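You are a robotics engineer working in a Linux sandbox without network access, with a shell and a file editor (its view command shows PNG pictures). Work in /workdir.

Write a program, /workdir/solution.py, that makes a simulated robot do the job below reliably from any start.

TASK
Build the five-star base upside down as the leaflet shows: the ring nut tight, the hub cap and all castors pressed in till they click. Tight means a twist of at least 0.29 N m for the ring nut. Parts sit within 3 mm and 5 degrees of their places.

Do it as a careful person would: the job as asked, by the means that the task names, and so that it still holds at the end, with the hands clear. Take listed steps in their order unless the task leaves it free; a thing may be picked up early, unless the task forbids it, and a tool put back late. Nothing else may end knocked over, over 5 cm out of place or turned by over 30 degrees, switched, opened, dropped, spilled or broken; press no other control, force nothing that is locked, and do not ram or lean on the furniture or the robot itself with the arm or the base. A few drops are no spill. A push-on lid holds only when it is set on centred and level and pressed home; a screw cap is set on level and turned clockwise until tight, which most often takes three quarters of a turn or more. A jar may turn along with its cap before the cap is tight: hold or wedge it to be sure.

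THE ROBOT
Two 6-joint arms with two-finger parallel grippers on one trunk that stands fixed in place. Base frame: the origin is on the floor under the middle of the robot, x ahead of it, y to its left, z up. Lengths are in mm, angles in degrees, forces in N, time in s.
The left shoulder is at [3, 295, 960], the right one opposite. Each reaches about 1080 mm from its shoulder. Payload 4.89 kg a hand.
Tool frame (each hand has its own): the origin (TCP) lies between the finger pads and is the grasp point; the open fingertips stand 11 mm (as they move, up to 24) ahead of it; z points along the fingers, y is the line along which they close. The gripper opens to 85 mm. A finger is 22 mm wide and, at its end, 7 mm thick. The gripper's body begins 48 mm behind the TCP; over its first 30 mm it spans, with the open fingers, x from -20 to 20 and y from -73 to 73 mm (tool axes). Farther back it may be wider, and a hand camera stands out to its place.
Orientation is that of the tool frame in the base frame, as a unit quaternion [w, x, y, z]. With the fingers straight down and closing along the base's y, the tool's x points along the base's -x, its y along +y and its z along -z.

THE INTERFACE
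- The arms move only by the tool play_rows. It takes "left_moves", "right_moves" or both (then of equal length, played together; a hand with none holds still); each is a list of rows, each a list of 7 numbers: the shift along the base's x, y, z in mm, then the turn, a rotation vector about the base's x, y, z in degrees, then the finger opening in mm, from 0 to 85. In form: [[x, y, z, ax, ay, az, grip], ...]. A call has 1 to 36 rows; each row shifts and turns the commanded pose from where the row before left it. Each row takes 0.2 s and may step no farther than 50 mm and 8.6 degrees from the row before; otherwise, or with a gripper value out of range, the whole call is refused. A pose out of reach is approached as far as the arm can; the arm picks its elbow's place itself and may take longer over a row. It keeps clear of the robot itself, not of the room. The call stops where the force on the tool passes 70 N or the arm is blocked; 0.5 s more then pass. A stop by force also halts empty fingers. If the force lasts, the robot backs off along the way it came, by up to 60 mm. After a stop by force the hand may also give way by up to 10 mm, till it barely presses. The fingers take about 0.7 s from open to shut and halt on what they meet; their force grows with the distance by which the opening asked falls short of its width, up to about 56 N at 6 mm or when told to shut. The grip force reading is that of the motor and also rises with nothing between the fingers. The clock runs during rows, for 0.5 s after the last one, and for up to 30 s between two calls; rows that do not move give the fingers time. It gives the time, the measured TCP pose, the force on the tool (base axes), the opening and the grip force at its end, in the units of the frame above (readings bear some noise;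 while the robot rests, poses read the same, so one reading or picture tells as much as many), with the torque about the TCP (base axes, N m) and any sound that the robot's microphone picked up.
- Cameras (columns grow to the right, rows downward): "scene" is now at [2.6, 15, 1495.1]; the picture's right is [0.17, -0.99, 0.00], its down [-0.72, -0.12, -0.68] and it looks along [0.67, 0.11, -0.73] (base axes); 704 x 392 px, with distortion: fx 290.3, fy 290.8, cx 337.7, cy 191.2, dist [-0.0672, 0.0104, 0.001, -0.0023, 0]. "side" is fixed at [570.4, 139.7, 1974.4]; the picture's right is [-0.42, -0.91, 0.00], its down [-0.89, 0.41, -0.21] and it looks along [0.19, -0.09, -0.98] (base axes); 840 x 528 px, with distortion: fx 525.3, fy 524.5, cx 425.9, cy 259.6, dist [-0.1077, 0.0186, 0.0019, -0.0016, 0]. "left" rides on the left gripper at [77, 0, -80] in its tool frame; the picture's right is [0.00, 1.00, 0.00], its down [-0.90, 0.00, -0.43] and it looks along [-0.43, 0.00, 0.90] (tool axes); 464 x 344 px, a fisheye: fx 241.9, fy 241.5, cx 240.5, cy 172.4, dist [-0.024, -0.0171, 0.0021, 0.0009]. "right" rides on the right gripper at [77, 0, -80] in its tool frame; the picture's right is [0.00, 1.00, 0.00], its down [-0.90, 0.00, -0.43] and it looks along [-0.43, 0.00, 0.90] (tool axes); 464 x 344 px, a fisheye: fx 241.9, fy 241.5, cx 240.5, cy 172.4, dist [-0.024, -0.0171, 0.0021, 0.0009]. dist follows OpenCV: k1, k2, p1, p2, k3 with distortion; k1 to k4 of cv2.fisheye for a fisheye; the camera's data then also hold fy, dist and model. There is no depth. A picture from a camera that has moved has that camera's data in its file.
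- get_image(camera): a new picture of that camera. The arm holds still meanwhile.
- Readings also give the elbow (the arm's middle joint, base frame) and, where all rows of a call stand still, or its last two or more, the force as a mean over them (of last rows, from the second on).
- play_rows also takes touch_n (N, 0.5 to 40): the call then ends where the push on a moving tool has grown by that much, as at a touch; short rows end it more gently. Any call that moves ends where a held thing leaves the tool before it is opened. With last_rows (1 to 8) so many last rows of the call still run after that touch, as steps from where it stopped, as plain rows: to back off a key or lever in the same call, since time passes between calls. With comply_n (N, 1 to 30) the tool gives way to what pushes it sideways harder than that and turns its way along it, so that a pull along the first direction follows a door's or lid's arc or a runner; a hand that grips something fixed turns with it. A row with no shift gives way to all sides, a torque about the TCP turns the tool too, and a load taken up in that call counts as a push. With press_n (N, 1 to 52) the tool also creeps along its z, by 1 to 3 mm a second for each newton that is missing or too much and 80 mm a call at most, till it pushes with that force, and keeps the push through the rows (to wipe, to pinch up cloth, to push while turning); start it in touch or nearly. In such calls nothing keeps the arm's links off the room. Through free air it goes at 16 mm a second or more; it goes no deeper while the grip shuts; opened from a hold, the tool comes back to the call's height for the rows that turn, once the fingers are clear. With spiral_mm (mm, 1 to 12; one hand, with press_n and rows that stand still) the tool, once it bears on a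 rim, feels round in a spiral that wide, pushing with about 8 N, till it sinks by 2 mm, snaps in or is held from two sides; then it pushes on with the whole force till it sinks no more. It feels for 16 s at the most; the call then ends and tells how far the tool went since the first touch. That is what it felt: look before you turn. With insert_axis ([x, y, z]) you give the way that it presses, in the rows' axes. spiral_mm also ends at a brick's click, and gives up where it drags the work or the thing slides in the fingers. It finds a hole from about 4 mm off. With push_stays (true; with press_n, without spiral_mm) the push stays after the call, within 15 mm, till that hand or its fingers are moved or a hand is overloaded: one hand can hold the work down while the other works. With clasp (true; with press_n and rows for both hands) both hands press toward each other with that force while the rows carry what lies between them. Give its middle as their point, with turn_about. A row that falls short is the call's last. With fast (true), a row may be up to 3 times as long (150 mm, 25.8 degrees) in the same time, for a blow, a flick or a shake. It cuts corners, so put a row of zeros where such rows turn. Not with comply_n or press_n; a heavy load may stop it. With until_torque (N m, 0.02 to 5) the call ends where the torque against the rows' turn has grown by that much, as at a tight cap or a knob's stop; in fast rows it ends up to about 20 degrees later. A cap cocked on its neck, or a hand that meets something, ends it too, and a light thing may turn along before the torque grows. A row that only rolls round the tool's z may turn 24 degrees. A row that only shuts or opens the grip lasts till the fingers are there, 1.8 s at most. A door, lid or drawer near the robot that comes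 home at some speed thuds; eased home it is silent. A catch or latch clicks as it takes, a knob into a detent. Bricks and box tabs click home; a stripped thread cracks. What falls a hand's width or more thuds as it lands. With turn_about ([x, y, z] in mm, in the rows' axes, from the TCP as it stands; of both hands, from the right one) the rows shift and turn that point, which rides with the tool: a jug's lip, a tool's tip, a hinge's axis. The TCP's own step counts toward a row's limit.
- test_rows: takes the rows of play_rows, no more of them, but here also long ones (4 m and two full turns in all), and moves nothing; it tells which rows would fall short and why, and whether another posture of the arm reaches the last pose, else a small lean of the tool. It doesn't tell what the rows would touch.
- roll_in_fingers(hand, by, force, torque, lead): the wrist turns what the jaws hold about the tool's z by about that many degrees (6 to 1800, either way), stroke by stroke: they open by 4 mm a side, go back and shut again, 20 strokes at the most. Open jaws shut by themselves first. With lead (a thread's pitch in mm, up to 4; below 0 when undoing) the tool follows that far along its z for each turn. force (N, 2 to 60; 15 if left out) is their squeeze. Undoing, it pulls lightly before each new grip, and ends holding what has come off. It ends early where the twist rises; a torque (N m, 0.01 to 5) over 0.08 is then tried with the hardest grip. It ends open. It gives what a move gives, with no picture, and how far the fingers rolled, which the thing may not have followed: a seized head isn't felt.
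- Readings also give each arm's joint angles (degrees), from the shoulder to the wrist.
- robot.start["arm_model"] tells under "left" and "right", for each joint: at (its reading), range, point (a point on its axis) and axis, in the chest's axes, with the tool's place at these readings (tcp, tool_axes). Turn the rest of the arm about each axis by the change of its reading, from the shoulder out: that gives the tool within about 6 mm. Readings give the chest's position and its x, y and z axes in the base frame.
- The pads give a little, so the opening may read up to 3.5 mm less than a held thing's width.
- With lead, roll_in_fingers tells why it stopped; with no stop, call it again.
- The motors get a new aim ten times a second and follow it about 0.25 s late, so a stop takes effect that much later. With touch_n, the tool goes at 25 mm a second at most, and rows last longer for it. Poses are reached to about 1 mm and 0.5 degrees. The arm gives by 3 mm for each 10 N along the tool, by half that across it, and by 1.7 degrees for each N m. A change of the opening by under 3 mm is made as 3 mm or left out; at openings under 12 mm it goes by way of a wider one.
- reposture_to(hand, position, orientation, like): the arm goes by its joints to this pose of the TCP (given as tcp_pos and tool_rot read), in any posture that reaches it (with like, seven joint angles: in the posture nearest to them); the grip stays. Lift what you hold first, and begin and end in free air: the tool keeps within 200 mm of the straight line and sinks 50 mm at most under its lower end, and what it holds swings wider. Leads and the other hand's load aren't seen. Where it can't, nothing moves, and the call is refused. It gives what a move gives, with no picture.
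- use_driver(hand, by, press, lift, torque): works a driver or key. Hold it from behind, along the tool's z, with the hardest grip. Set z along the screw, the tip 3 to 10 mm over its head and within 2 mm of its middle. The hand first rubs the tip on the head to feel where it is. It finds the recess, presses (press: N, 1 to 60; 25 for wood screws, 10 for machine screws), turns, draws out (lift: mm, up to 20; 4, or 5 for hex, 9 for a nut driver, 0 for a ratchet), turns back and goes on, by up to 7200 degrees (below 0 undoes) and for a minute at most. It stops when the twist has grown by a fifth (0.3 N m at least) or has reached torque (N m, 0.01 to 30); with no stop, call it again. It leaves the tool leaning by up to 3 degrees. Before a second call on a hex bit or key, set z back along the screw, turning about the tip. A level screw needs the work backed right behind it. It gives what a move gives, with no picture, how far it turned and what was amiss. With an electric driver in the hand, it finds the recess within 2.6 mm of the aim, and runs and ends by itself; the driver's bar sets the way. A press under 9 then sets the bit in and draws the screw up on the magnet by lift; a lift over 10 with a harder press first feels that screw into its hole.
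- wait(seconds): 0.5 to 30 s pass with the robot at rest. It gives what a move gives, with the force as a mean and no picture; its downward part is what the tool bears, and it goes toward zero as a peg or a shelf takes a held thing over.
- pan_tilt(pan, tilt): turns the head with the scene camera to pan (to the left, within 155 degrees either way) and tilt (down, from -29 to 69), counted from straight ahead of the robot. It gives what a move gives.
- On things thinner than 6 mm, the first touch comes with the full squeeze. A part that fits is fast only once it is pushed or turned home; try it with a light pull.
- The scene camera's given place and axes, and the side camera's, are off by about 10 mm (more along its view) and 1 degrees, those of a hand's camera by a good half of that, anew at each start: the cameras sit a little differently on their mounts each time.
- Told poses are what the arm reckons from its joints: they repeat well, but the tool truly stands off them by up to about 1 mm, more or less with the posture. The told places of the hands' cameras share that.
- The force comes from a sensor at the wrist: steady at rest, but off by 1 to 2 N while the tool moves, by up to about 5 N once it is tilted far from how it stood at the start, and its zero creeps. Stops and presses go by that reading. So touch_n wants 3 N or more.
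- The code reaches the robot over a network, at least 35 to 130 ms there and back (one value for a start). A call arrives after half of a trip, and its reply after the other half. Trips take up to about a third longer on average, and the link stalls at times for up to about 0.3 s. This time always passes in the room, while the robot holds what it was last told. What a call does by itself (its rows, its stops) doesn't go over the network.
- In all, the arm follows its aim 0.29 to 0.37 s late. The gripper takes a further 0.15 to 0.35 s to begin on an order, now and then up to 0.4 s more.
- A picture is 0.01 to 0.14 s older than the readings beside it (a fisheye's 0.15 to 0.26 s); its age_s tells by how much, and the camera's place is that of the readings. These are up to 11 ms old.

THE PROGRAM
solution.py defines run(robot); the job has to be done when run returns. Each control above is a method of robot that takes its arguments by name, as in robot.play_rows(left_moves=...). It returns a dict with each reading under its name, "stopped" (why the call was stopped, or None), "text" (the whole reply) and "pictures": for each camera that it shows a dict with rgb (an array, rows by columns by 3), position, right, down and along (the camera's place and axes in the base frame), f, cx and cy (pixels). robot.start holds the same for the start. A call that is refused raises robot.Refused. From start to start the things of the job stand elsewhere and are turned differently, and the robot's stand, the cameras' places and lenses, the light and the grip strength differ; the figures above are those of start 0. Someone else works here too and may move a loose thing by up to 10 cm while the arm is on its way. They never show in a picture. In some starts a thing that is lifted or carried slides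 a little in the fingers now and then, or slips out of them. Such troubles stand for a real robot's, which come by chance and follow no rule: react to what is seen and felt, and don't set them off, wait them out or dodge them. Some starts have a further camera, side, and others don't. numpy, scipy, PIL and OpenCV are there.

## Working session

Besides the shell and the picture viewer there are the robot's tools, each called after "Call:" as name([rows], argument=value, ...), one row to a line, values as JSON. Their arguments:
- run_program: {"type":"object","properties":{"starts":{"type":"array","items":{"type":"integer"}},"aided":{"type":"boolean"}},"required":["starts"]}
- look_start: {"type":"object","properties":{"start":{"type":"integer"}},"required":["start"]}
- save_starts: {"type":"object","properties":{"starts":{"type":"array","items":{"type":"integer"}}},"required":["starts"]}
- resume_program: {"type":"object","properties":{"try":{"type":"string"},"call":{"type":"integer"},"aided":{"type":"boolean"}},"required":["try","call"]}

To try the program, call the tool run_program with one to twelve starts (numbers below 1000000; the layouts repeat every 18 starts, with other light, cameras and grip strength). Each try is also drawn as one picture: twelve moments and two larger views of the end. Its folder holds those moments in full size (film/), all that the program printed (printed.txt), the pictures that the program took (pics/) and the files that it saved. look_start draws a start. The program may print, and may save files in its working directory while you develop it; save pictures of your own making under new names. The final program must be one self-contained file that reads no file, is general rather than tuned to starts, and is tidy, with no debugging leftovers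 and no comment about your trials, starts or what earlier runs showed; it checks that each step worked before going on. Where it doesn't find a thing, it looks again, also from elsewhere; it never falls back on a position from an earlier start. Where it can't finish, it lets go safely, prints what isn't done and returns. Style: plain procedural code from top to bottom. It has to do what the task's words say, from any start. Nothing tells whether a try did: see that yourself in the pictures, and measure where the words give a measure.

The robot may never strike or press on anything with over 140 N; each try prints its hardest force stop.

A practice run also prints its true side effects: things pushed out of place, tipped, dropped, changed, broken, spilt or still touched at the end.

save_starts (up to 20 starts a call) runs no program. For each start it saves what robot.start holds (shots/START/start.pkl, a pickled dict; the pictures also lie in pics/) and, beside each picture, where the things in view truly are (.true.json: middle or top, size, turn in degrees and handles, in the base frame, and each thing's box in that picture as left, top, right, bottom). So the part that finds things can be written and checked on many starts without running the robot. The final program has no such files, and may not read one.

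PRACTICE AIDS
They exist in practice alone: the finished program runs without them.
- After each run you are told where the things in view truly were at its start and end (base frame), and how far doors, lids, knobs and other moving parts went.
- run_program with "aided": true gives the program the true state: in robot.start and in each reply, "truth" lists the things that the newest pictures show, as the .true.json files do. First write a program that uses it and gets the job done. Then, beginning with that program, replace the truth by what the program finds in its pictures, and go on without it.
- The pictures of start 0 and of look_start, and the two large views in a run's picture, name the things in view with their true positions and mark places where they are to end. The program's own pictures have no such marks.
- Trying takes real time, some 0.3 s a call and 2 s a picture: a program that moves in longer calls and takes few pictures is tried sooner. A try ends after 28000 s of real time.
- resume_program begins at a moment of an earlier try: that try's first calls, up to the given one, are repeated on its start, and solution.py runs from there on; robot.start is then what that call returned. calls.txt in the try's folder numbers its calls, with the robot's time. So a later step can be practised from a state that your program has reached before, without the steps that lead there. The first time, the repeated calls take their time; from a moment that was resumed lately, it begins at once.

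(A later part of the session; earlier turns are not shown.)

```bash
cd /workdir; cat src/b_vision.py
```

```text
# ------------------------------------------------------------------------------------ seeing

HANDS = ("left", "right")
MOUNT = {hand: np.eye(4) for hand in HANDS}     # each camera's true place in its told frame
WOOD = {}                                       # the table's colour as each camera sees it


def new_view(hand, picture, tool, opening):
    axes = np.array([picture["right"], picture["down"], picture["along"]], float).T
    left, _, right = np.linalg.svd(axes)
    return Record(hand=hand, told=frame(picture["position"], left @ right), maps=None,
                  rgb=np.asarray(picture["rgb"]), bend=np.array(picture["dist"], float),
                  focus=np.array([picture["f"], picture["fy"]]),
                  centre=np.array([picture["cx"], picture["cy"]]),
                  gripper=thing("hand", tool, hand_shape(round(opening))))


def camera(view):
    return view.told @ MOUNT[view.hand]


def project(view, points):
    """The pixels of points in a fisheye picture."""
    local = apply(inverse(camera(view)), points)
    aside = length(local[..., :2]) + 1e-9
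    angle = np.minimum(np.arctan2(aside, local[..., 2]), 1.3)
    bent = angle * (1 + angle ** 2 * np.polyval(view.bend[::-1], angle ** 2))
    return local[..., :2] * (bent / aside)[..., None] * view.focus + view.centre


def in_picture(view, pixels):
    size = np.array(view.rgb.shape[1::-1])
    return (np.all((pixels > 5) & (pixels < size - 6), axis=-1)
            & (length((pixels - view.centre) / view.focus) < 0.95))


def sample(image, pixels):
    return cv2.remap(image, pixels.astype(np.float32), None, cv2.INTER_LINEAR)


def learn_wood(views):
    """Takes the commonest light colour in the upper halves of the pictures for the table's."""
    for hand in HANDS:
        colours = np.concatenate([v.rgb[20:190:4, 60:400:4].reshape(-1, 3)
                                  for v in views if v.hand == hand]) + 1.0
        light = colours[colours.sum(1) > np.percentile(colours.sum(1), 70)]
        WOOD[hand] = np.median(light, axis=0)


def maps(view):
    """Brightness and warmth for finding edges, and how much each pixel is like each paint."""
    if view.maps is None:
        rgb = cv2.GaussianBlur(view.rgb.astype(np.float32), (0, 0), 0.7)
        red, green, blue = cv2.split((rgb + 4) / (WOOD[view.hand] + 4).astype(np.float32))
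        light = (red + green + blue) / 3
        warmth = np.log(red / blue)
        neutral = (ramp(warmth, -0.04, -0.14) * ramp(warmth, -0.56, -0.44)
                   * ramp(np.log(green ** 2 / (red * blue)), 0.26, 0.14))
        likeness = [neutral, neutral * ramp(light, 0.42, 0.26), neutral * ramp(light, 0.6, 0.9),
                    ramp(warmth, 0.7, 1.0)]
        view.maps = Record(edges=cv2.merge([light, red - 0.72 * blue]), paints=cv2.merge(likeness),
                           warmth=warmth)
    return view.maps


def ramp(values, none, full):
    return np.clip((values - none) / (full - none), 0, 1).astype(np.float32)


def outline(view, item, others):
    """The thing's edges that the view should show, with the change of look across each."""
    eye = camera(view)[:3, 3]
    points, along, one, other = np.moveaxis(item.shape.samples, 1, 0)
    sight = points - apply(inverse(item.pose), eye)
    faces_one, faces_other = np.sum(one * sight, 1) < 0, np.sum(other * sight, 1) < 0
    keep = (faces_one != faces_other) | (faces_one & (np.sum(one * other, 1) < 0.6))
    keep &= in_picture(view, project(view, apply(item.pose, points)))
    points, along = points[keep], along[keep]
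    sight = apply(item.pose, points) - eye
    across = unit(np.cross(sight, along @ item.pose[:3, :3].T))
    step = across * length(sight)[:, None] * 1.2 / view.focus[0]
    scene = [item, view.gripper] + [o for o in others if o is not item]
    far, paint, normal = (np.split(found, 3) for found in
                          cast(scene, eye, unit(np.r_[sight, sight - step, sight + step])))
    before, after = LOOKS[paint[1]], LOOKS[paint[2]]
    lighter = 1.0 * (after[:, 0] > before[:, 1]) - (after[:, 1] < before[:, 0])
    warmer = np.nan_to_num(after[:, 2] - before[:, 2])
    warmer = np.sign(warmer) * (abs(warmer) > 0.5)
    keep = (far[0] > length(sight) - 1) & (paint[1] != HAND) & (paint[2] != HAND)
    keep &= (paint[1] != paint[2]) | (np.sum(normal[1] * normal[2], 1) < 0.6)
    weight = np.where((lighter != 0) | (warmer != 0), 1, 0.3)
    return Record(view=view, item=item, points=points[keep], along=along[keep], across=across[keep],
                  lighter=lighter[keep], warmer=warmer[keep], weight=weight[keep])


def find_edges(line, reach):
    """Looks across each expected edge for the picture's own, up to reach pixels away."""
    view, pose = line.view, line.item.pose
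    points = apply(pose, line.points)
    pixels = project(view, points)
    along = unit(project(view, points + 0.1 * line.along @ pose[:3, :3].T) - pixels)
    line.normal = along[:, ::-1] * (1, -1)
    side = np.sum((project(view, points + 0.1 * line.across) - pixels) * line.normal, 1)
    line.normal *= np.sign(side)[:, None]
    steps = np.arange(-reach - 1.5, reach + 1.51, 0.5)
    strip = pixels[:, None] + steps[:, None] * line.normal[:, None]
    profile = sum(sample(maps(view).edges, strip + k * along[:, None]) for k in (-1, 0, 1)) / 3
    rise, steps = profile[:, 4:] - profile[:, :-4], steps[2:-2]
    lighter = np.where(line.lighter[:, None] == 0, abs(rise[..., 0]),
                       np.maximum(rise[..., 0] * line.lighter[:, None], 0))
    strength = np.hypot(lighter, 2 * np.maximum(rise[..., 1] * line.warmer[:, None], 0))
    peaks = (strength[:, 1:-1] >= strength[:, :-2]) & (strength[:, 1:-1] > strength[:, 2:])
    merit = np.sqrt(strength[:, 1:-1]) * peaks * np.exp(-0.7 * (steps[1:-1] / reach) ** 2)
    rows, best = np.arange(len(points)), np.argmax(merit, axis=1) + 1
    low, top, high = (strength[rows, best + k] for k in (-1, 0, 1))
    offset = steps[best] + np.clip(0.25 * (low - high) / np.minimum(low + high - 2 * top, -1e-6),
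                                   -0.5, 0.5)
    line.found = pixels + offset[:, None] * line.normal
    line.trust = line.weight * ramp(top, 0.03, 0.12) * peaks.any(1)


def edge_errors(line):
    """How many pixels each edge is off, and how that changes with a shift of its point."""
    points = apply(line.item.pose, line.points)
    pixels = project(line.view, points + np.r_[[0 * X], 0.1 * np.eye(3)][:, None])
    errors = np.sum((pixels - line.found) * line.normal, axis=-1)
    return errors[0], (errors[1:] - errors[0]).T / 0.1, points


def fit(items, views, others, slack, axes=np.eye(3), reaches=(6, 4, 2.5, 2), calibrate=None):
    """Moves things as one till their edges lie on the pictures'; gives the share that match.

    slack is how far they are likely to be off along and about the axes (three mm, three degrees).
    With calibrate, that hand's camera is moved on its mount as well.
    """
    spread = np.r_[slack, [8, 8, 8, 1.5, 1.5, 1.5] if calibrate else []]
    moved, score = np.zeros(len(spread)), 0
    for reach in reaches:
        lines = [outline(view, item, others) for view, item in product(views, items)]
        lines = [line for line in lines if len(line.points)]
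        if sum(line.weight.sum() for line in lines) < 10:
            return 0
        for line in lines:
            find_edges(line, reach)
        trust = np.concatenate([line.trust for line in lines])
        for _ in range(4):
            errors, slopes, pivot = [], [], middle(items[0])
            for line in lines:
                error, slope, points = edge_errors(line)
                columns = [slope @ axes, np.radians(np.cross(points - pivot, slope)) @ axes]
                if calibrate:
                    eye = camera(line.view)
                    columns += [-slope @ eye[:3, :3],
                                -np.radians(np.cross(points - eye[:3, 3], slope)) @ eye[:3, :3]]
                errors.append(error)
                slopes.append(np.hstack(columns))
            errors, slopes = np.concatenate(errors), np.concatenate(slopes)
            weighted = slopes.T * trust / (1 + (errors / (0.3 * reach)) ** 2) / 4
            step = -np.linalg.solve(weighted @ slopes + np.diag(spread ** -2.0),
                                    weighted @ errors + moved / spread ** 2)
            moved += step
            for item in items:
                item.pose = shifted(turned(item.pose, turn(axes @ step[3:6], 1), pivot),
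                                    axes @ step[:3])
            if calibrate:
                MOUNT[calibrate] = MOUNT[calibrate] @ frame(step[6:9], turn(step[9:], 1))
        score = trust @ ramp(abs(errors), 1.6, 0.8) / sum(line.weight.sum() for line in lines)
    return score
```

```bash
cd /workdir; cat src/c_finding.py
```

```text
# ----------------------------------------------------------------------------------- finding

TOP = 740                                       # the height of the table
SCENE = Record(parts=[], boards=[], backdrop=[], area=None, surveyed=False, tight=False)
COUNTS = {"hub": 1, "plate": 1, "leg": 5, "castor": 5, "nut": 1, "bush": 5, "cap": 1}
ROUND = ("plate", "nut", "cap", "bush")
# How each part may rest: its turn from upright, and the yaws in which it is looked for.
UPRIGHT = (0 * X, [0])
RESTS = {"hub": [(0 * X, range(0, 72, 6))], "plate": [UPRIGHT], "nut": [UPRIGHT],
         "leg": [(0 * X, range(0, 360, 5)), (90 * X, []), (-90 * X, []), (180 * X, [])],
         "castor": [(lean, range(0, 360, step)) for lean, step in
                    ((90 * X, 45), (-90 * X, 45), (0 * X, 20), (93 * Y, 30), (-46.5 * Y, 30))],
         "bush": [UPRIGHT, (78.6 * X, range(0, 360, 20)), (180 * X, [0])],
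         "cap": [UPRIGHT, (50.7 * X, range(0, 360, 30)), (180 * X, [0])]}
FLAT = (3, 3, 0.05, 0.05, 0.05, 3)              # the slack of a thing that can only slide
# Bare metal is dark or white as the light falls, so there the outline has to count.
STRESS = {"leg": (1, 0.3, 0, 1), "bush": (0.8, 0.6, 1, 1)}


def ground(spots, margin=0):
    """The height of the table or, farther than the margin from its edges, of a board."""
    inside = [abs(apply(inverse(board.pose), spots)) + margin < board.shape.corners.max(0)
              for board in SCENE.boards]
    return TOP + 9 * np.any([within[..., 0] & within[..., 1] for within in inside], axis=0)


def resting(kind, rotation, spot):
    """A part, so turned, with its middle over the spot and its lowest point on what is there."""
    item = thing(kind, frame(rotation=rotation))
    shift = spot - middle(item)
    shift[2] = ground(spot) - corners(item)[:, 2].min()
    return thing(kind, shifted(item.pose, shift))


def at_rest(item):
    """The part in the nearest pose in which it can rest on level ground."""
    rotation, up = item.pose[:3, :3], item.pose[2, :3]
    spin = turn(Z, (heading(up) - 90) * (item.kind in ROUND))
    rest = max((spin @ turn(lean, -1) @ Z for lean, _ in RESTS[item.kind]), key=up.dot)
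    return resting(item.kind, swing(rotation @ rest, Z) @ rotation, middle(item))


def lattice(centre, half, pitch):
    """A level grid of points that reaches half (along x, along y) to each side of the centre."""
    rows, columns = (pitch * np.arange(-n, n + 1) for n in np.broadcast_to(half, 2) // pitch)
    return centre + rows[:, None, None] * X + columns[:, None] * Y


def area_round(spot, half):
    """The least and most x and y of a patch of the table."""
    return np.clip(spot[:2] + [[-half], [half]], *SCENE.area)


def visible(view, points, hiding=()):
    """1 for points that lie in the picture with neither the hand nor a hiding block in line."""
    free = np.ones(view.rgb.shape[:2], np.float32)
    for block in [*blocks([view.gripper]), *hiding]:
        hull = cv2.convexHull(np.round(project(view, block) * 4).astype(np.int32))
        cv2.fillConvexPoly(free, hull, 0, shift=2)
    pixels = project(view, points)
    return sample(cv2.erode(free, np.ones((5, 5))), pixels) * in_picture(view, pixels)


def clarity(view, item):
    """How well a view shows a thing: 1 for all of it from 300 mm straight above."""
    sight = camera(view)[:3, 3] - middle(item)
    shown = visible(view, apply(item.pose, item.shape.samples[None, ::5, 0])).mean()
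    return 300 * shown ** 2 * sight[2] / length(sight) ** 2


def best_views(views, item, count):
    return sorted(views, key=lambda view: clarity(view, item), reverse=True)[:count]


def mosaic(views, points, layer, hiding=()):
    """A map's values on a grid of points, each from the view most nearly above it, and which
    points were seen at all."""
    values, best = None, np.zeros(points.shape[:2])
    for view in views:
        steep = unit(camera(view)[:3, 3] - points)[..., 2] * visible(view, points, hiding)
        seen = sample(getattr(maps(view), layer), project(view, points))
        values = 0 * seen if values is None else values
        better = steep > np.maximum(best, 0.45)
        values[better], best[better] = seen[better], steep[better]
    return values, np.float32(best > 0)


def extent(kind):
    """Half the size of the patch in which a part and its surround are compared with a view."""
    return 1.05 * SHAPES[kind].radius + 14


def agreement(item, eye, centre, pitch, paints, seen):
    """For each shift of a part over a map: its paints' overlap with the map's, and their sum."""
    rays = unit(lattice(centre, extent(item.kind), pitch) - eye)
    paint = cast([item], eye, rays.reshape(-1, 3))[1].reshape(rays.shape[:2])
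    stress = np.float32(STRESS.get(item.kind, (1, 0.8, 0.3, 1)))
    expected, paints = np.float32(LOOKS[paint, 3:]) * stress, paints * stress
    rim = np.ones((2 * int(6 / pitch) + 1,) * 2)
    window = cv2.dilate(np.float32(paint != TABLE), rim) * (paint != MIRROR)
    weights = cv2.merge([window, np.sum(expected ** 2, -1)])
    total = cv2.matchTemplate(cv2.merge([np.sum(paints ** 2, -1), 0.8 * seen + 0.2]), weights,
                              cv2.TM_CCORR)
    return np.array([2 * cv2.matchTemplate(paints, expected, cv2.TM_CCORR), total])


def guesses(kind, views, others, area, rise=0):
    """Poses within the area, best first, that suit the paints as seen from above: at rest on the
    ground, or so far above it."""
    pitch, found = np.clip(SHAPES[kind].radius // 10, 3, 5), []
    for lean, yaws in filter(itemgetter(1), RESTS[kind]):
        height = np.ptp((SHAPES[kind].corners @ turn(lean, -1))[:, 2])
        level = np.r_[area.mean(0), TOP + rise + (20 if kind == "hub" else height + 3)]
        points = lattice(level, np.ptp(area, axis=0) / 2 + extent(kind), pitch)
        layer = mosaic(views, points, "paints", blocks(others, TOP + rise + 3))
        for rotation in (turn(Z, yaw) @ turn(lean, 1) for yaw in yaws):
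            item = resting(kind, rotation, level)
            score = np.divide(*agreement(item, level + 2000 * Z, level, pitch, *layer))
            for peak in np.argwhere((score == cv2.dilate(score, np.ones((7, 7)))) & (score > 0.25)):
                spot = np.r_[level[:2] + pitch * (peak - np.array(score.shape) // 2), TOP]
                found.append(Record(score=score[tuple(peak)], rotation=rotation, spot=spot))
    return sorted(found, key=lambda guess: -guess.score)


def perched(item):
    """Poses in which a part lies on other things, with one side or all of it."""
    level, poses = at_rest(item), []
    along = turn(Z, heading(level.pose[:3, 0]))
    for rise, axis in product((6, 15, 30), (0 * X, X, Y, -X, -Y)):
        tilt = turn(along @ axis, np.degrees(np.arctan2(rise, item.shape.radius)))
        poses.append(shifted(turned(level.pose, tilt, middle(level)), rise * Z))
    return poses


def castor_poses(pose):
    """Batches of poses in which a castor's wheels look much the same and its stem doesn't."""
    axle, centre = pose[:3, 1], pose[:3, 3]
    level = turned(pose, swing(axle, unit(axle * (Z if abs(axle[2]) > 0.5 else X + Y))), centre)
    for start in [pose] + [turned(level, turn(axis, 14), centre) for axis in (X, Y, -X, -Y)]:
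        yield [[start @ frame(rotation=turn(Z, side) @ turn(Y, spin)) for spin in range(0, 360, 15)]
               for side in (0, 180)]


def right_way_round(leg, views, others):
    """The leg on that face and with that end ahead for which the views show most of its edges."""
    def support(rival):
        share = fit([rival], views, others, (4, 4, 3, 3, 3, 3), reaches=(5, 3, 2))
        return (3 * share - 1) * sum(outline(view, rival, others).weight.sum() for view in views)
    return max((thing("leg", leg.pose @ turned(np.eye(4), turn(Z, end) @ turn(X, roll),
                                               leg.shape.middle))
                for end, roll in product((0, 180), (0, 90, 180, 270))), key=support)


def recognise(rivals, views, others, reach):
    """Of rival poses of one part, each within reach of the truth, fits the best; gives it with
    its merit, which is 1 where all its edges and paints are seen as they should be."""
    kind, spot = rivals[0].kind, middle(rivals[0])
    views, pitch = best_views(views, rivals[0], 3), np.clip(SHAPES[kind].radius / 30, 1, 3)
    wide = lattice(spot, extent(kind) + reach, pitch)
    hiding = [block for block in blocks(others, corners(rivals[0])[:, 2].min() + 3)
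              if length((block.mean(0) - spot)[:2]) > 8]
    layers = [(camera(view)[:3, 3], mosaic([view], wide, "paints", hiding)) for view in views[:2]]

    def slide(pose):
        item = thing(kind, pose)
        centre = np.r_[middle(item)[:2], spot[2]]
        score = np.divide(*sum(agreement(item, eye, centre, pitch, *seen) for eye, seen in layers))
        peak = np.unravel_index(np.argmax(score), score.shape)
        shift = spot - centre + np.r_[pitch * (peak - np.array(score.shape) // 2), 0]
        return score[peak], thing(kind, shifted(pose, shift))

    def settle(poses, lean):
        fitted, tried = [], []
        for _, item in sorted(map(slide, poses), key=first, reverse=True):
            if len(tried) < 2 and all(length(corners(item) - c).max() > 8 for c in tried):
                tried.append(corners(item))
                edges = fit([item], views, others, (5, 5, 4, lean, lean, 8), reaches=(7, 4, 3, 2))
                buried = np.max(ground(corners(item), 8) - corners(item)[:, 2])
                fitted.append((edges * slide(item.pose)[0] * ramp(buried, 20, 4), item))
        return max(fitted, key=first)

    lean = 8 if kind == "castor" else 3 if kind in ("bush", "cap") else 1
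    best = settle([rival.pose for rival in rivals], lean)
    if kind in ("bush", "cap") or (kind == "castor" and best[0] < 0.55):
        for rest, yaws in RESTS[kind]:
            poses = [resting(kind, turn(Z, yaw) @ turn(rest, 1), spot).pose for yaw in yaws]
            best = max(best, settle(poses, lean), key=first)
    if best[0] < 0.15:
        return best
    if kind == "castor":
        for batches in castor_poses(best[1].pose):
            best = max(best, *(settle(poses, 8) for poses in batches), key=first)
            if best[0] > 0.5:
                break
        return best
    if best[0] < 0.55:
        merit, item = settle(perched(best[1]), 5)
        best = (merit, item) if merit > 1.15 * best[0] else best
    if kind == "leg" and (best[0] < 0.55 or best[1].pose[2, 2] < 0.99):
        best = settle([right_way_round(best[1], views, others).pose], 3)
    level_off(best[1], views, others)
    return best


def level_off(item, views, others):
    """Sets a part exactly as it rests on level ground, if the views agree as well with that."""
    level = at_rest(item)
    if length(corners(level) - corners(item)).max() < 6:
        score = fit([level], views, others, FLAT, reaches=(4, 2.5, 2))
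        if score > 0.92 * fit([item], views, others, [1] * 6, reaches=(2,)):
            item.pose = level.pose


def search(kind, views, others, count, area, rise=0):
    """Looks through the views for up to count parts of a kind, besides the things known."""
    left, found = guesses(kind, views, others, area, rise), []
    for _ in range(count + 6):
        if not left or sum(merit > 0.5 for merit, _ in found) == count:
            break
        spot, known = left[0].spot, others + [item for _, item in found]
        rivals = [thing(kind, shifted(resting(kind, guess.rotation, spot).pose, rise * Z))
                  for guess in left if length(guess.spot - spot) < 20][:16]
        merit, item = recognise(rivals, views, known, 24)
        left = [guess for guess in left if length(guess.spot - spot) > 24]
        trace("   search", rise, round(merit, 2), say(item))  #DBG
        if merit > (0.4 if rise else 0.3) and not any(clash(item, other) for other in known):
            found.append((merit, item))
            item.merit = merit  #DBG
            footprint = cv2.convexHull(np.float32(corners(item)[:, :2]))
            left = [g for g in left if cv2.pointPolygonTest(footprint, g.spot[:2], True) < -8]
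    return [item for _, item in sorted(found, key=first, reverse=True)[:count]]


def clash(item, other):
    """Whether a good part of one thing lies within the other, so that they can't both be there."""
    points = apply(inverse(other.pose) @ item.pose, 0.7 * skin(item) + 0.3 * item.shape.middle)
    outside = np.maximum.reduceat(points @ other.shape.normals.T - other.shape.offsets,
                                  other.shape.firsts, axis=1)
    return np.mean(outside.min(1) < 0) > 0.3


def find_furniture(views):
    """Finds the table's front edge and the two boards with what stands on them."""
    points = lattice(np.array([780, 140, TOP + 9.0]), (370, 800), 2)
    warmth = mosaic(views, points, "warmth")[0]
    brown = np.uint8((warmth > 0.22) & (warmth < 0.7))
    for operation, size in ((cv2.MORPH_OPEN, 5), (cv2.MORPH_CLOSE, 25)):
        brown = cv2.morphologyEx(brown, operation, np.ones((size, size)))
    lines = cv2.findContours(brown, cv2.RETR_EXTERNAL, cv2.CHAIN_APPROX_SIMPLE)[0]
    if len(lines) < 2:
        raise RuntimeError("the boards aren't in sight")
    poses = []
    for line in sorted(lines, key=cv2.contourArea)[-2:]:
        centre, _, yaw = cv2.minAreaRect(np.float32(points[line[:, 0, 1], line[:, 0, 0], :2]))
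        poses.append(frame([*centre, TOP], turn(Z, wrapped(yaw, 90))))
    right, left = sorted(poses, key=lambda pose: pose[1, 3])
    SCENE.boards = [thing("leg board", left), thing("castor board", right)]
    warmth, seen = mosaic(views, points - 9 * Z, "warmth")
    wood = ((warmth > -0.15) & (seen > 0))[:, 250:550].mean(1)
    front = points[np.argmax(wood > 0.5), 0, 0]
    SCENE.area = np.array([(front, right[1, 3] - 230), (left[0, 3] + 240, left[1, 3] + 190)])
    # What lies behind the boards is not part of the job.
    rear, inner = left[:2, 3] + (218, -150)
    steps = [(rear - 45, inner - 300, 30), (rear, 1000, 70), (rear + 60, 1000, 300)]
    SCENE.backdrop = [thing("backdrop", frame(TOP * Z), solid(
        *[prism(box(x, 1340, -800, y), 0, height, BOARD) for x, y, height in steps]))]
```

```bash
cd /workdir; cat src/d_planning.py
```

```text
# ---------------------------------------------------------------------------------- planning

DOWN = np.diag([-1.0, 1, -1])
SPINS = np.array([frame(rotation=turn(Z, yaw)) for yaw in range(0, 360, 15)])
CORNER = np.array([350, -850])                  # where the height maps begin
SHOULDERS = {"left": np.array([60, 420, 960]), "right": np.array([60, -420, 960])}
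LENS, SIGHT = np.array([77, 0, -80]), np.array([-0.43, 0, 0.903])   # the camera on the tool


def wrist(hand, place, pointing):
    """The joints of the wrist, from the tool inwards, its middle link and the arm's stretch."""
    shoulder = SHOULDERS[hand]
    side = np.sign(shoulder[1])
    outer = place - 242 * pointing
    away = outer - shoulder
    azimuth = (np.arctan2(away[..., 1], away[..., 0])
               + side * np.arcsin(np.minimum(134 / length(away[..., :2]), 1)))
    across = np.stack([-np.sin(azimuth), np.cos(azimuth), 0 * azimuth], -1)
    link = unit(np.cross(pointing, across))
    inner = outer - 100 * link
    forearm = inner + 134 * side * across
    joints = [outer, inner, (inner + forearm) / 2, forearm, 0.85 * forearm + 0.15 * shoulder]
    return Record(joints=np.stack(joints, -2), link=link, stretch=length(forearm - shoulder))


def roll_of(hand, tools):
    """The angle of the arm's last joint, anticlockwise as seen from behind the tool."""
    link = wrist(hand, tools[..., :3, 3], tools[..., :3, 2]).link
    return np.degrees(np.arctan2(-np.sum(link * tools[..., :3, 1], -1),
                                 -np.sum(link * tools[..., :3, 0], -1)))


def nearest_hand(point):
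    return min(HANDS, key=lambda hand: wrist(hand, point, -Z).stretch)


def tool_at(hand, place, pointing, roll):
    x = turn(pointing, -roll) @ -wrist(hand, place, pointing).link
    return frame(place, np.array([x, np.cross(pointing, x), pointing]).T)


def in_reach(hand, tools, rise=0):
    stretch = wrist(hand, tools[..., :3, 3] + rise * Z, tools[..., :3, 2]).stretch
    return (stretch < 808) & (abs(roll_of(hand, tools)) < 168) & (tools[..., 2, 2] < -0.48)


@lru_cache
def hand_points(opening, width):
    """Points on the fingers, open and on a thing of that width, on the gripper and the camera."""
    points = [(x, y, -50) for x in (-20, 0, 20) for y in (-14, 0, 14)]
    points += [(x, y, z) for x in (62, 77, 92) for y in (-14, 14) for z in (-72, -108)]
    points += [(x, y, z) for x, y in circle(38)[::4] for z in (-72, -110, -150, -190)]
    for side, half in product((1, -1), (opening / 2, width / 2)):
        tip = fingertip(2 * half)
        points += [(x, side * (half + y), tip) for x in (-11, -4, 4, 11) for y in (0, 7.5)]
        points += [(x, side * (half + y), tip - z) for x in (-11, 11)
                   for y, z in ((0, 13), (10, 13), (0, 26), (13, 26))]
        points += [(x, side * (half + y), tip - z) for x in (-18, 0, 18)
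                   for y, z in ((0, 42), (16, 42), (32, 46), (32, 80))]
    return np.array(points)


def height_maps(things, margins=(1, 2, 5, 9, 45)):
    """How high the things stand over each mm of the table, widened by each of the margins."""
    heights = {margin: np.full((1000, 1900), TOP, np.uint16) for margin in margins}
    for block in sorted(blocks(things), key=lambda points: points[:, 2].max()):
        hull = cv2.convexHull(np.round(block[:, 1::-1] - CORNER[::-1]).astype(np.int32))
        for margin, image in heights.items():
            cv2.fillConvexPoly(image, hull, round(block[:, 2].max()))
            cv2.polylines(image, [hull], True, round(block[:, 2].max()), 2 * margin)
    return heights


def sunk(heights, points):
    """How far the lowest of each set of points lies under a height map; below 0 if all are clear."""
    cells = np.clip(points[..., :2] + 0.5 - CORNER, 0, np.array(heights.shape) - 1).astype(np.int32)
    return np.max(heights[cells[..., 0], cells[..., 1]] - points[..., 2], axis=-1)


def carried(poses, points):
    return points @ np.swapaxes(poses[..., :3, :3], -1, -2) + poses[..., None, :3, 3]


def surroundings(*without):
    return [item for item in SCENE.boards + SCENE.backdrop + SCENE.parts
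            if not any(item is other for other in without)]


def hand_costs(hand, tools, points, heights, rise=70):
    """How awkward each tool pose is; endless where the arm can't take it or rise from it."""
    costs = np.full(tools.shape[:-2], np.inf)
    able = in_reach(hand, tools) & in_reach(hand, tools, rise)
    tools = tools[able]
    arm, points = wrist(hand, tools[:, :3, 3], tools[:, :3, 2]), carried(tools, points)
    cost = (4 * (1 + tools[:, 2, 2]) + (roll_of(hand, tools) / 170) ** 2
            + ramp(arm.stretch, 770, 808) + 2 * ramp(-tools[:, 2, 0], 0.2, 0.8))
    for margin, price in ((1, np.inf), (2, 8), (5, 2), (9, 0.7)):
        cost[sunk(heights[margin], points) > -1] += price
    cost[sunk(heights[45], arm.joints - 60 * Z) > 0] = np.inf
    costs[able] = cost
    return costs


def viewpoint(hand, point, like, distance):
    """A pose, turned much like the one given, from which the hand's camera looks at a point."""
    outward = turn(Z, heading(point - SHOULDERS[hand]))
    tools = []
    for lean, yaw in product(range(0, 61, 6), range(0, 360, 15)):
        rotation = outward @ turn(Y, -lean) @ outward.T @ turn(Z, yaw) @ DOWN
        tools.append(frame(point - rotation @ (LENS + distance * SIGHT), rotation))
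    tools = np.array(tools)
    unlike = np.arccos(np.clip((np.sum(tools[:, :3, :3] * like, (1, 2)) - 1) / 2, -1, 1))
    slant = ramp(tools[:, 2, :3] @ SIGHT, -0.85, -0.4)
    heights, points = height_maps(surroundings()), hand_points(85, 85) + 10 * Z
    for rise in (0, 30, 60, 100):
        costs = hand_costs(hand, frame(rise * Z) @ tools, points, heights, 0) + 3 * (unlike + slant)
        if np.isfinite(costs.min()):
            return shifted(tools[np.argmin(costs)], rise * Z)
    return None


def grips_round(point, floor, width, leans, yaws=(0,), price=0, pose=np.eye(4)):
    """Grips on a point from above, leaning about the line of closing, the pads above the floor."""
    grips, height = [], point[2] - floor
    for yaw, lean in product(yaws, leans):
        rotation, slant = turn(Z, yaw) @ turn(Y, -lean) @ DOWN, np.radians(abs(lean))
        inset = min(height / (2 * np.sin(slant) + 1e-9), 11)
        depth = min((height - inset * np.sin(slant)) / np.cos(slant), 15.5)
        place = point - rotation @ (np.sign(lean) * (11 - inset), 0, fingertip(width) - depth)
        grips.append(Record(pose=pose @ frame(place, rotation), width=width, opening=width + 11,
                            price=price))
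    return grips


def leg_grips():
    """Across the beam from above, best near its middle, and from each other face."""
    grips = [grip for x, price in ((88, 0), (62, 1), (120, 3), (165, 6), (15, 6))
             for yaw, extra in ((0, 0), (180, 3))
             for grip in grips_round((x, 0, 22), 9, round(2 * rail(x)) - 4 * (x < 30), LEANS,
                                     (yaw,), price + extra)]
    for roll, x in product((90, -90, 180), (100, 60, 140)):
        face = frame((0, 0, 14.9), turn(X, roll))
        grips += grips_round((x, 0, 9), 2.5, 29, (0, 25, -25), (0, 180), abs(x - 100) / 20, face)
    return grips


def castor_grips():
    """Across the wheels' faces or their treads, from the side of the treads or of a face."""
    grips = (grips_round((0, 0, 0), -20, 44, LEANS, (180,))
             + grips_round((0, 0, 0), -20, 44, LEANS, (0,), 2)
             + grips_round((-1.85, 0, 0), -20, 54, (45,), (90, -90))
             + grips_round((-1.85, 0, 0), -20, 54, (-45,), (90, -90), 2))
    for spin in (-90, 90):
        grips += grips_round((0, 0, 0), -16, 44, (0, 20, -20, 40, -40), (0, 180), 3,
                             frame(rotation=turn(Y, spin)))
    for face in (AXLE, FLIP @ AXLE):
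        for height, floor, price in ((4, -11, 0), (16, 4, 1)):
            point = (-1.85, 0, height)
            grips += grips_round(point, floor, 54, LEANS[:5], (90, -90), price, face)
            grips += grips_round(point, floor, 54, (0, 20, -20), (60, 120, 240, 300), price + 1, face)
        grips += grips_round((-1, 0, 19), 10, 53, (20, -20, 35, -35), (0, 45, 135, 180, 225, 315),
                             4, face)
    return grips


LEANS = (0, 15, -15, 30, -30, 45, -45)
LYING = frame(rotation=turn(Y, 78.6))           # has z up where a bush lies on its side
GRIPS = {
    "hub": grips_round((0, 0, 58), 42, 34, LEANS[:5], range(0, 360, 15)),
    "leg": leg_grips(),
    "plate": grips_round((0, 0, 15.5), 5.5, 50, LEANS),
    "nut": grips_round((0, 0, 14.5), 3, 55, LEANS),
    "cap": (grips_round((0, 0, 19.5), 11.5, 37, LEANS)
            + grips_round((0, 0, -1.5), -9.5, 20, (45, -45, 58, -58), pose=FLIP)
            + grips_round((0, 0, -11.5), -19, 37, (45, -45, 58, -58), price=1, pose=FLIP)),
    "bush": (grips_round((0, 0, 24.5), 15, 24, LEANS)
             + grips_round((0, 0, -8), -18, 16, LEANS, pose=FLIP)
             + grips_round((-22, 0, 4.6), -5, 24, (0, 20, -20, 40, -40), (0, 180), 1, LYING)
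             + grips_round((-2, 0, 0.6), -5, 16, (-50,), (0,), 1, LYING)
             + grips_round((-2, 0, 0.6), -5, 16, (50,), (180,), 1, LYING)
             + grips_round((-13.5, 0, 3), -4, 27, (0,), (90, -90), 3, frame(rotation=turn(Y, 90)))),
    "castor": castor_grips(),
}
# How far from lying flat a part may be let go; it then tips over the rest of the way.
TIPS = {"leg": 35, "bush": 35, "cap": 24}


def same_poses(kind, pose):
    """The poses in which a part looks as it does in this one."""
    if kind not in ROUND:
        return pose[None]
    y = unit(np.cross(Z + 0.01 * X, pose[:3, 2]))
    return frame(pose[:3, 3], np.array([np.cross(y, pose[:3, 2]), y, pose[:3, 2]]).T) @ SPINS


def grip_costs(kind, poses, heights):
    """The cost of each hand (first axis) on a part in each of the poses with each grip (last)."""
    def cost(hand, grip):
        points = hand_points(grip.opening, grip.width)
        return grip.price + hand_costs(hand, poses @ grip.pose, points, heights)
    return np.array([np.stack([cost(hand, grip) for grip in GRIPS[kind]], -1) for hand in HANDS])


def free_spots(heights):
    """The spots of the bare table between the boards that have most room round them."""
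    free = np.uint8(heights[1] == TOP)
    free[:int(SCENE.area[0, 0] - CORNER[0])] = 0
    left, right = (int(board.pose[1, 3] - CORNER[1]) for board in SCENE.boards)
    free[:, left:] = free[:, :right] = 0
    room, spots = cv2.distanceTransform(free, cv2.DIST_L2, 5), []
    for _ in range(7):
        row, column = np.unravel_index(np.argmax(room), room.shape)
        spots.append(np.array([*(CORNER + (row, column)), TOP], float))
        cv2.circle(room, (int(column), int(row)), 80, 0, -1)
    return spots


def has_room(item, heights):
    return sunk(heights[9], apply(item.pose, skin(item))) < 1


def stopovers(kind, heights):
    """Ways to lay a part down on free spots: for each, its poses at rest, then tipped both ways."""
    poses = []
    for spot, (lean, _) in product(free_spots(heights), RESTS[kind][:4 if kind == "leg" else 2]):
        tip = TIPS.get(kind, 0) * (kind == "leg" or lean.any())
        for yaw in range(0, 360, 30) if kind not in ROUND or lean.any() else [0]:
            flat, *tipped = (resting(kind, turn(Z, yaw) @ turn(lean + roll * X, 1), spot)
                             for roll in (0, tip, -tip))
            if has_room(flat, heights):
                ways = [flat.pose] + [shifted(t.pose, 4 * Z) for t in tipped if kind in TIPS]
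                poses.append([same_poses(kind, pose) for pose in ways])
    return np.array(poses)


def plan(item, goals, stops):
    """For each hand and grip, the cost of getting a part into one of the goal poses, and where
    to take it first if it may be laid down and taken anew so many times on the way."""
    kind, heights = item.kind, height_maps(surroundings(item))
    # A bush is let go above its seat, where the fingertips meet the leg, and slides home.
    costs = grip_costs(kind, frame(8 * Z * (kind == "bush")) @ goals, heights)
    costs[:, (goals[:, None] @ [grip.pose for grip in GRIPS[kind]])[..., 2, 2] > -0.68] = np.inf
    loose = height_maps([p for p in surroundings(item) if not p.fitted], (2,))[2]
    costs[:, sunk(loose, carried(goals, skin(item))) > 2] = np.inf
    if kind == "castor":        # once fitted, it stands in the way of taking others close by
        for other in parts(kind, False):
            near = length((goals[:, :3, 3] - middle(other))[:, :2]) < 125
            costs[:, near] += 12 * (other is not item)
    ahead, targets, direct = costs.min(1), goals[costs.argmin(1)], np.ones(costs[:, 0].shape, bool)
    rests = stopovers(kind, heights) if stops else []
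    if len(rests):
        costs = grip_costs(kind, rests, heights)        # by hand, rest, tip, spin and grip
        costs[:, :, 1:] += 3
        for _ in range(stops):
            onward = (costs[:, :, 0] + ahead[:, None, None]).min((0, 2, 3))
            through = (costs + onward[:, None, None, None] + 6).reshape(2, -1, costs.shape[-1])
            better = through.min(1) < ahead
            targets[better] = rests.reshape(-1, 4, 4)[through.argmin(1)][better]
            ahead, direct = np.minimum(ahead, through.min(1)), direct & ~better
    return Record(ahead=ahead, targets=targets, direct=direct)


def choose(item, way):
    """The cheapest hand and grip to take a part with, given the way on from there."""
    poses = same_poses(item.kind, item.pose)
    costs = grip_costs(item.kind, poses, height_maps(surroundings(item))) + way.ahead[:, None]
    hand, pose, grip = np.unravel_index(np.argmin(costs), costs.shape)
    return Record(cost=costs.min(), item=item, hand=HANDS[hand], pose=poses[pose],
                  grip=GRIPS[item.kind][grip], target=way.targets[hand, grip],
                  direct=way.direct[hand, grip])


def handiest(items, goals):
    """The cheapest choice for any of the parts; stopovers count only where none is easy."""
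    for stops in (0, 2):
        choice = min((choose(item, plan(item, goals, stops)) for item in items),
                     key=attrgetter("cost"))
        if choice.cost < 8:
            break
    trace("choice", choice.hand, round(choice.cost, 1), choice.direct, [g is choice.grip for g in GRIPS[choice.item.kind]].index(True), say(choice.item))  #DBG
    return choice


def parts(kind, fitted=None):
    return [p for p in SCENE.parts if p.kind == kind and fitted in (None, p.fitted)]


def forget(item):
    SCENE.parts = [p for p in SCENE.parts if p is not item]


def seats(kind):
    """The places for a kind of part: what carries each, and where on that it lies."""
    if kind == "bush":
        return [(leg, frame((SOCKET, 0, 9.8))) for leg in parts("leg", True)]
    if kind == "castor":
        return [(bush, frame(4.9 * Z)) for bush in parts("bush", True)]
    if kind == "leg":
        return [(hub, frame(spoke @ X * PIN, spoke)) for hub in parts("hub") for spoke in STAR]
    return [(hub, frame({"plate": 29.8, "nut": 54, "cap": 62.8}[kind] * Z)) for hub in parts("hub")]


def nearest_seat(kind, pose):
    return min(seats(kind), key=lambda pair: length((pair[0].pose @ pair[1] - pose)[:3, 3]))


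def vacancies(kind):
    """For each place that is still empty, all poses in which a part would fill it."""
    spins = np.eye(4)[None] if kind == "leg" else SPINS @ frame(-STEM * (kind == "castor"))
    return [carrier.pose @ seat @ spins for carrier, seat in seats(kind)
            if all(length(middle(thing(kind, carrier.pose @ seat)) - middle(p)) > 90
                   for p in parts(kind, True))]


def building_site(hub):
    """The pose of the hub that leaves most room for the star and is within easiest reach; once
    it is set down, it stays unless it gains much by a move."""
    heights = height_maps(surroundings(hub, *parts("leg")), (3, 6, 14, 25, 40))
    front, between = SCENE.area[0, 0], np.mean([board.pose[1, 3] for board in SCENE.boards])
    sites = np.array([hub.pose] + [
        frame((front + x, between + y, TOP), turn(Z, heading(hub.pose[:3, 0]) + yaw))
        for x, y, yaw in product(range(130, 320, 10), range(-80, 90, 10), range(-36, 36, 4))])
    beam = np.array([(x, y, 0) for x in (60, 90, 120, 150, 180, 205, 229, 243) for y in (-14, 14)])
    star = carried(sites[:, None], np.array([beam @ spoke.T for spoke in STAR]))
    sockets = carried(sites, np.array([spoke @ X * (PIN + SOCKET) for spoke in STAR]))
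    costs = sum(price * (sunk(heights[margin], star) > 5).sum(1)
                for margin, price in zip(heights, (30, 8, 3, 1.5, 0.5)))
    overhang = front - sockets[..., 0]
    costs += np.sum(ramp(overhang, -15, 15) + 10 * ramp(overhang, 15, 70), 1)
    costs += np.sum(ramp(length((sockets - SHOULDERS["right"])[..., :2]), 880, 1040), 1)
    costs += 8 * ramp(length((sites[:, :3, 3] - SHOULDERS["left"])[:, :2]), 780, 900)
    if hub.fitted:
        costs[1:] += 20 + length(sockets[1:] - sockets[0]).max(1) / 15
    return sites[np.argmin(costs)]
```

```bash
cd /workdir; cat src/e_moving.py src/f_keeping.py
```

```text
# ------------------------------------------------------------------------------------ moving

ROBOT = Record(link=None, clicks=0)
# For each arm: its readings, the opening asked for, the one with which it lets go, what it holds
# and the pose of that in the tool frame.
ARMS = {hand: Record(pose=None, width=85, twist=0, opening=85, wide=85, load=None, hold=None)
        for hand in HANDS}
PARKS = {"left": frame((560, 640, 1000), DOWN), "right": frame((560, -560, 1000), DOWN)}


def note(reply):
    """Keeps the readings of a reply, and moves what a hand holds along with it."""
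    for hand, arm in ARMS.items():
        w, *axis = reply[hand + "_tool_rot"]
        angle = 2 * np.degrees(np.arctan2(length(np.array(axis)), w))
        arm.pose = frame(reply[hand + "_tcp_pos"], turn(unit(np.array(axis)), angle))
        arm.width, arm.twist = reply[hand + "_gripper_width"], reply[hand + "_moment"][2]
        if arm.load:
            arm.load.pose = arm.pose @ arm.hold
    heard = [line for line in reply.get("text", "").splitlines() if line.startswith("heard")]
    ROBOT.clicks += any("snap" in line or "click" in line for line in heard)


def rows(hand, start, end, stride, angle=8):
    """Equal rows from one pose to another, with the hand's opening."""
    step = np.r_[end[:3, 3] - start[:3, 3], turn_vector(end[:3, :3] @ start[:3, :3].T)]
    count = int(np.ceil(max(length(step[:3]) / stride, length(step[3:]) / angle) - 0.002))
    return [[*map(float, step / max(count, 1)), float(ARMS[hand].opening)]] * count


def still(hand, count):
    return [[0, 0, 0, 0, 0, 0, float(ARMS[hand].opening)]] * count


def play(hand, moves, **options):
    """Plays rows with one hand; gives why they were stopped, if they were."""
    arm, stopped = ARMS[hand], None
    while moves and not stopped:
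        reply = ROBOT.link.play_rows(**{hand + "_moves": moves[:36]}, **options)
        note(reply)
        trace_reply(hand, moves[:36], options, reply)  #DBG
        moves, stopped = moves[36:], reply["stopped"]
    if arm.load and (arm.width < 8 or "left the tool" in (stopped or "")):
        lost, arm.load = arm.load, None
        forget(lost)
        raise RuntimeError(f"the {lost.kind} slipped out of the fingers")
    return stopped


def set_fingers(hand, opening):
    ARMS[hand].opening = opening
    play(hand, still(hand, 1))


def bulk(hand, opening):
    """Points on the hand and on its load in the tool frame, now and at another opening."""
    arm = ARMS[hand]
    points = hand_points(round(opening or arm.width), round(arm.width))
    return np.r_[points, apply(arm.hold, skin(arm.load))] if arm.load else points


def lift(hand, height):
    pose = ARMS[hand].pose
    play(hand, rows(hand, pose, shifted(pose, height * Z), 15))


def route(hand, goal, opening):
    """Tool poses from above the hand's pose to above the goal, clear of all that is known."""
    start = ARMS[hand].pose
    shift, bend = (goal - start)[:3, 3], turn_vector(swing(start[:3, 2], goal[:3, 2]))
    roll, last = roll_of(hand, start), roll_of(hand, goal)
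    count = int(max(length(shift) / 65, (abs(last - roll) + length(bend)) / 15)) + 1
    way = np.array([tool_at(hand, start[:3, 3] + share * shift, turn(bend, share) @ start[:3, 2],
                            roll + share * (last - roll))
                    for share in np.linspace(0, 1, 2 * count + 1)])
    heights = height_maps(surroundings(ARMS[hand].load), (18, 45))
    if count > 2 and not ARMS[hand].load:       # high enough for parts that aren't known
        heights[18] = np.maximum(heights[18], TOP + 72)
    joints = wrist(hand, way[:, :3, 3], way[:, :3, 2]).joints
    level = way[:, 2, 3] + np.maximum(sunk(heights[18], carried(way, bulk(hand, opening))) + 24,
                                      np.maximum(sunk(heights[45], joints - 70 * Z), 0))
    level = np.max([level, np.r_[level[1:], 0], np.r_[0, level[:-1]]], axis=0)
    way[:, 2, 3] = np.minimum(np.maximum.accumulate(level), np.maximum.accumulate(level[::-1])[::-1])
    return [within_reach(hand, pose) for pose in way[::2]]


def within_reach(hand, pose):
    """The pose, drawn towards the shoulder as far as it is beyond the arm's reach."""
    excess = max(wrist(hand, pose[:3, 3], pose[:3, 2]).stretch - 811, 0)
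    return shifted(pose, 1.05 * excess * unit((SHOULDERS[hand] - pose[:3, 3]) * (1, 1, 0)))


def travel(hand, goal, opening=None):
    """Takes the hand up, over what is in its way and down to the goal, the other hand parked."""
    arm, other = ARMS[hand], HANDS[hand == "left"]
    if goal is not PARKS[hand] and length((ARMS[other].pose - PARKS[other])[:3, 3]) > 30:
        travel(other, PARKS[other])
    goal = within_reach(hand, goal)
    way = route(hand, goal, opening)
    moves = rows(hand, arm.pose, way[0], 20 if arm.load else 40) + still(hand, 1)
    arm.opening = opening or arm.opening
    for start, end in zip(way, way[1:]):
        moves += rows(hand, start, end, *((35, 9) if arm.load else (80, 20)))
    moves += still(hand, 1) + rows(hand, way[-1], goal, 30) + still(hand, 1)
    if play(hand, moves, fast=True) or length((arm.pose - goal)[:3, 3]) > 12:
        raise RuntimeError(f"the {hand} hand was held up on its way")
    if abs(arm.width - arm.opening) > 2 and not arm.load:
        set_fingers(hand, arm.opening)


def feel_down(hand, goal, beyond=0, stride=5):
    """Lowers the hand to the goal and so far beyond, or till it touches; gives the height left."""
    arm = ARMS[hand]
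    above = shifted(goal, (arm.pose - goal)[2, 3] * Z)
    play(hand, rows(hand, arm.pose, above, 5, 2)
         + rows(hand, above, shifted(goal, -beyond * Z), stride), touch_n=5)
    return (arm.pose - goal)[2, 3]


def grasp(hand, tool, grip):
    """Comes down to the tool pose and shuts the fingers on what is there."""
    arm = ARMS[hand]
    points = apply(tool, hand_points(grip.opening, grip.opening))
    above = sunk(height_maps(surroundings(), (9,))[9], points) + 6
    travel(hand, shifted(tool, above * Z), grip.opening)
    if feel_down(hand, tool) > 3:
        raise RuntimeError("the fingers met something on their way down")
    arm.wide, arm.idle_twist = grip.opening, arm.twist
    set_fingers(hand, 0)
    if not -6 < arm.width - grip.width < 4:
        release(hand)
        raise RuntimeError("the part wasn't between the fingers")


def release(hand):
    """Opens the fingers and draws them back."""
    arm = ARMS[hand]
    arm.load = None
    set_fingers(hand, arm.wide)
    play(hand, rows(hand, arm.pose, arm.pose @ frame(-25 * Z), 25))


def look(hand):
    arm = ARMS[hand]
    view = new_view(hand, ROBOT.link.get_image(camera=hand)["pictures"][hand], arm.pose, arm.width)
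    trace_view(view)  #DBG
    return view


def look_at(hand, point, like, distance):
    """A view of the point, in a list that is empty if the hand can't take one."""
    pose = viewpoint(hand, point, like, distance)
    if pose is None:
        return []
    travel(hand, pose, None if ARMS[hand].load else 85)
    return [look(hand)]
# ---------------------------------------------------------------------- keeping track of things

LOOKOUTS = {"left": [(745, 330), (935, 330), (935, 650), (745, 650)],
            "right": [(745, -330), (935, -330), (925, -50), (745, -50)]}
TOURS = cycle([(0, 0, 0), (-40, -130, 30), (-100, 70, -40)])    # ahead, outwards and yaw


def survey():
    """Views of the whole table by both hands, from other places on each tour."""
    views, (ahead, outwards, yaw) = [], next(TOURS)
    for hand in HANDS:
        side = np.sign(SHOULDERS[hand][1])
        spots = [np.array([x + ahead, y + side * outwards, TOP]) for x, y in LOOKOUTS[hand]]
        for spot in [middle(hub) for hub in parts("hub", True)] + spots:
            views += look_at(hand, spot, turn(Z, side * yaw) @ DOWN, 330)
    return views


def calibrate(hand, hub):
    """Looks at the hub from four sides, to learn where it is and how the camera sits."""
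    spot, views = middle(hub), []
    outward = heading(spot - SHOULDERS[hand])
    for yaw, lean in ((0, 30), (-75, 20), (0, 10), (75, 20)):
        views += look_at(hand, spot, turn(Z, outward + yaw) @ turn(Y, -lean) @ DOWN, 210)
    slack = (10, 10, 0.1, 0.2, 0.2, 5)
    fit([hub], views, [], slack, reaches=(14, 10, 6, 4), calibrate=hand)
    rivals = [resting("hub", turn(Z, yaw), middle(hub)) for yaw in range(0, 72, 6)]
    hub.pose = max(rivals, key=lambda rival: fit([rival], views, [], FLAT, reaches=(4, 2))).pose
    score = fit([hub], views, [], slack, reaches=(4, 3, 2, 2), calibrate=hand)
    trace("calibrated", hand, len(views), round(score, 2), say(hub), MOUNT[hand][:3, 3], turn_vector(MOUNT[hand][:3, :3]))  #DBG
    if len(views) < 3 or score < 0.55:
        MOUNT[hand] = np.eye(4)
        raise RuntimeError("the hub isn't seen clearly")


def get_bearings():
    """Learns the table, the boards, the cameras and where the parts lie."""
    views = survey()
    learn_wood(views)
    find_furniture(views)
    spots = [guess.spot for guess in guesses("hub", views, [], SCENE.area)]
    if not spots:
        raise RuntimeError("the hub isn't in sight")
    SCENE.parts = [resting("hub", np.eye(3), min(spots, key=ground))]
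    for hand in HANDS[::-1]:
        calibrate(hand, SCENE.parts[0])
    find_furniture(views)
    search_missing(views)
    SCENE.surveyed = True


def on_table(*without):
    without += tuple(arm.load for arm in ARMS.values())
    return [p for p in SCENE.parts if not any(p is item for item in without)]


def base():
    """The hub, then all that is fitted to it."""
    return parts("hub", True) + [p for p in SCENE.parts if p.fitted and p.kind != "hub"]


def follow_base(views):
    """Follows small shifts of the base; tells whether it is seen where it should be."""
    fitted, before = base(), [item.pose for item in base()]
    score = fit(fitted, views, SCENE.parts, FLAT, reaches=(8, 4, 2))
    trace("base", round(score, 2), change(before[0], fitted[0].pose))  #DBG
    if score < 0.45:
        for item, pose in zip(fitted, before):
            item.pose = pose
    return score >= 0.45


def find_base(views):
    """Finds the base where it was or, if it was moved, by its legs or its bare hub."""
    fitted = base()
    views = best_views(views, fitted[0], 4)
    if follow_base(views):
        return
    marks, best = parts("leg", True) or fitted, (0.35, fitted)
    others = [p for p in SCENE.parts if not p.fitted]
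    found = search(marks[0].kind, views, others, len(marks), area_round(middle(fitted[0]), 280))
    for seen, known in product([item for item in found if item.pose[2, 2] > 0.99], marks):
        move = level_move(known.pose, seen.pose)
        rival = [thing(p.kind, move @ p.pose) for p in fitted]
        if length(middle(rival[0]) - middle(fitted[0])) < 160:
            score = fit(rival, views, others + rival, FLAT, reaches=(6, 3, 2))
            best = max(best, (score - abs(heading(move[:3, 0])) / 1000, rival), key=first)
    for item, rival in zip(fitted, best[1]):
        item.pose = rival.pose
    trace("base sought", round(best[0], 2), say(fitted[0]))  #DBG


def sits_right(item, goal):
    """Whether a part lies well within the tolerance of a goal pose."""
    point, axis = STEM * (item.kind == "castor"), 0 if item.kind == "leg" else 2
    return (length(apply(item.pose, point) - apply(goal, point)) < 2.5
            and angle_between(item.pose[:3, axis], goal[:3, axis]) < 5)


def search_missing(views):
    """Looks on the table for the parts that aren't known."""
    for kind, count in COUNTS.items():
        if len(parts(kind)) < count:
            SCENE.parts += search(kind, views, on_table(), count - len(parts(kind)), SCENE.area)
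    trace("stock", {name: len(parts(name)) for name in COUNTS})  #DBG


def search_aloft(kind, views):
    """Looks for a part that lies unnoticed in one of its places or on top of other things."""
    for poses in vacancies(kind) if kind not in ("hub", "cap") else []:
        rivals = [thing(kind, pose) for pose in (poses if kind == "castor" else poses[:1])]
        merit, item = recognise(rivals, views, on_table(), 6)
        trace("   seat", round(merit, 2), say(item))  #DBG
        if merit > 0.5 and length((middle(item) - middle(rivals[0]))[:2]) < 45:
            return [item]
    return search(kind, views, on_table(), 1, SCENE.area, 33)


def take_stock(kind):
    """Checks the parts that can have moved and looks for the missing, most for those of a kind."""
    views = survey()
    if base():
        find_base(views)
    for item in on_table():
        movable = not item.fitted or item.kind == "leg" and not parts("plate", True)
        if movable and max(clarity(view, item) for view in views) > 0.45:
            merit, seen = recognise([item], views, on_table(item), 10)
            trace("   check", round(merit, 2), say(seen))  #DBG
            if merit < 0.4 or item.fitted and length(middle(seen) - middle(item)) > 8:
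                forget(item)
            item.pose = level_move(item.pose, seen.pose) @ item.pose if item.fitted else seen.pose
    search_missing(views)
    if len(parts(kind)) < COUNTS[kind]:
        views += survey()
        search_missing(views)
    if len(parts(kind)) < COUNTS[kind]:
        SCENE.parts += search_aloft(kind, views)


def inspect(hand, item, like, doubt):
    """Looks closely at a loose part from two sides, and round about if its merit there leaves
    doubt; tells whether it has been seen closely."""
    spot, others = middle(item), on_table(item)
    aside = turn(Z, -50 * np.sign(roll_of(hand, frame(spot, like)) + 0.1)) @ like
    views = look_at(hand, spot, aside, 175) + look_at(hand, spot, like, 165)
    merit, seen = recognise([item], views, others, 16) if views else (0, item)
    trace("inspect", round(merit, 2), say(seen), change(item.pose, seen.pose))  #DBG
    found = []
    if merit < doubt:
        views = look_at(hand, spot, aside, 300) + look_at(hand, spot, like, 300)
        found = search(item.kind, views, others, 1, area_round(spot, 130)) if views else []
    if merit < 0.33 and not found:
        forget(item)
        raise RuntimeError(f"the {item.kind} isn't where it was")
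    item.pose = (found + [seen])[0].pose
    return not found
```

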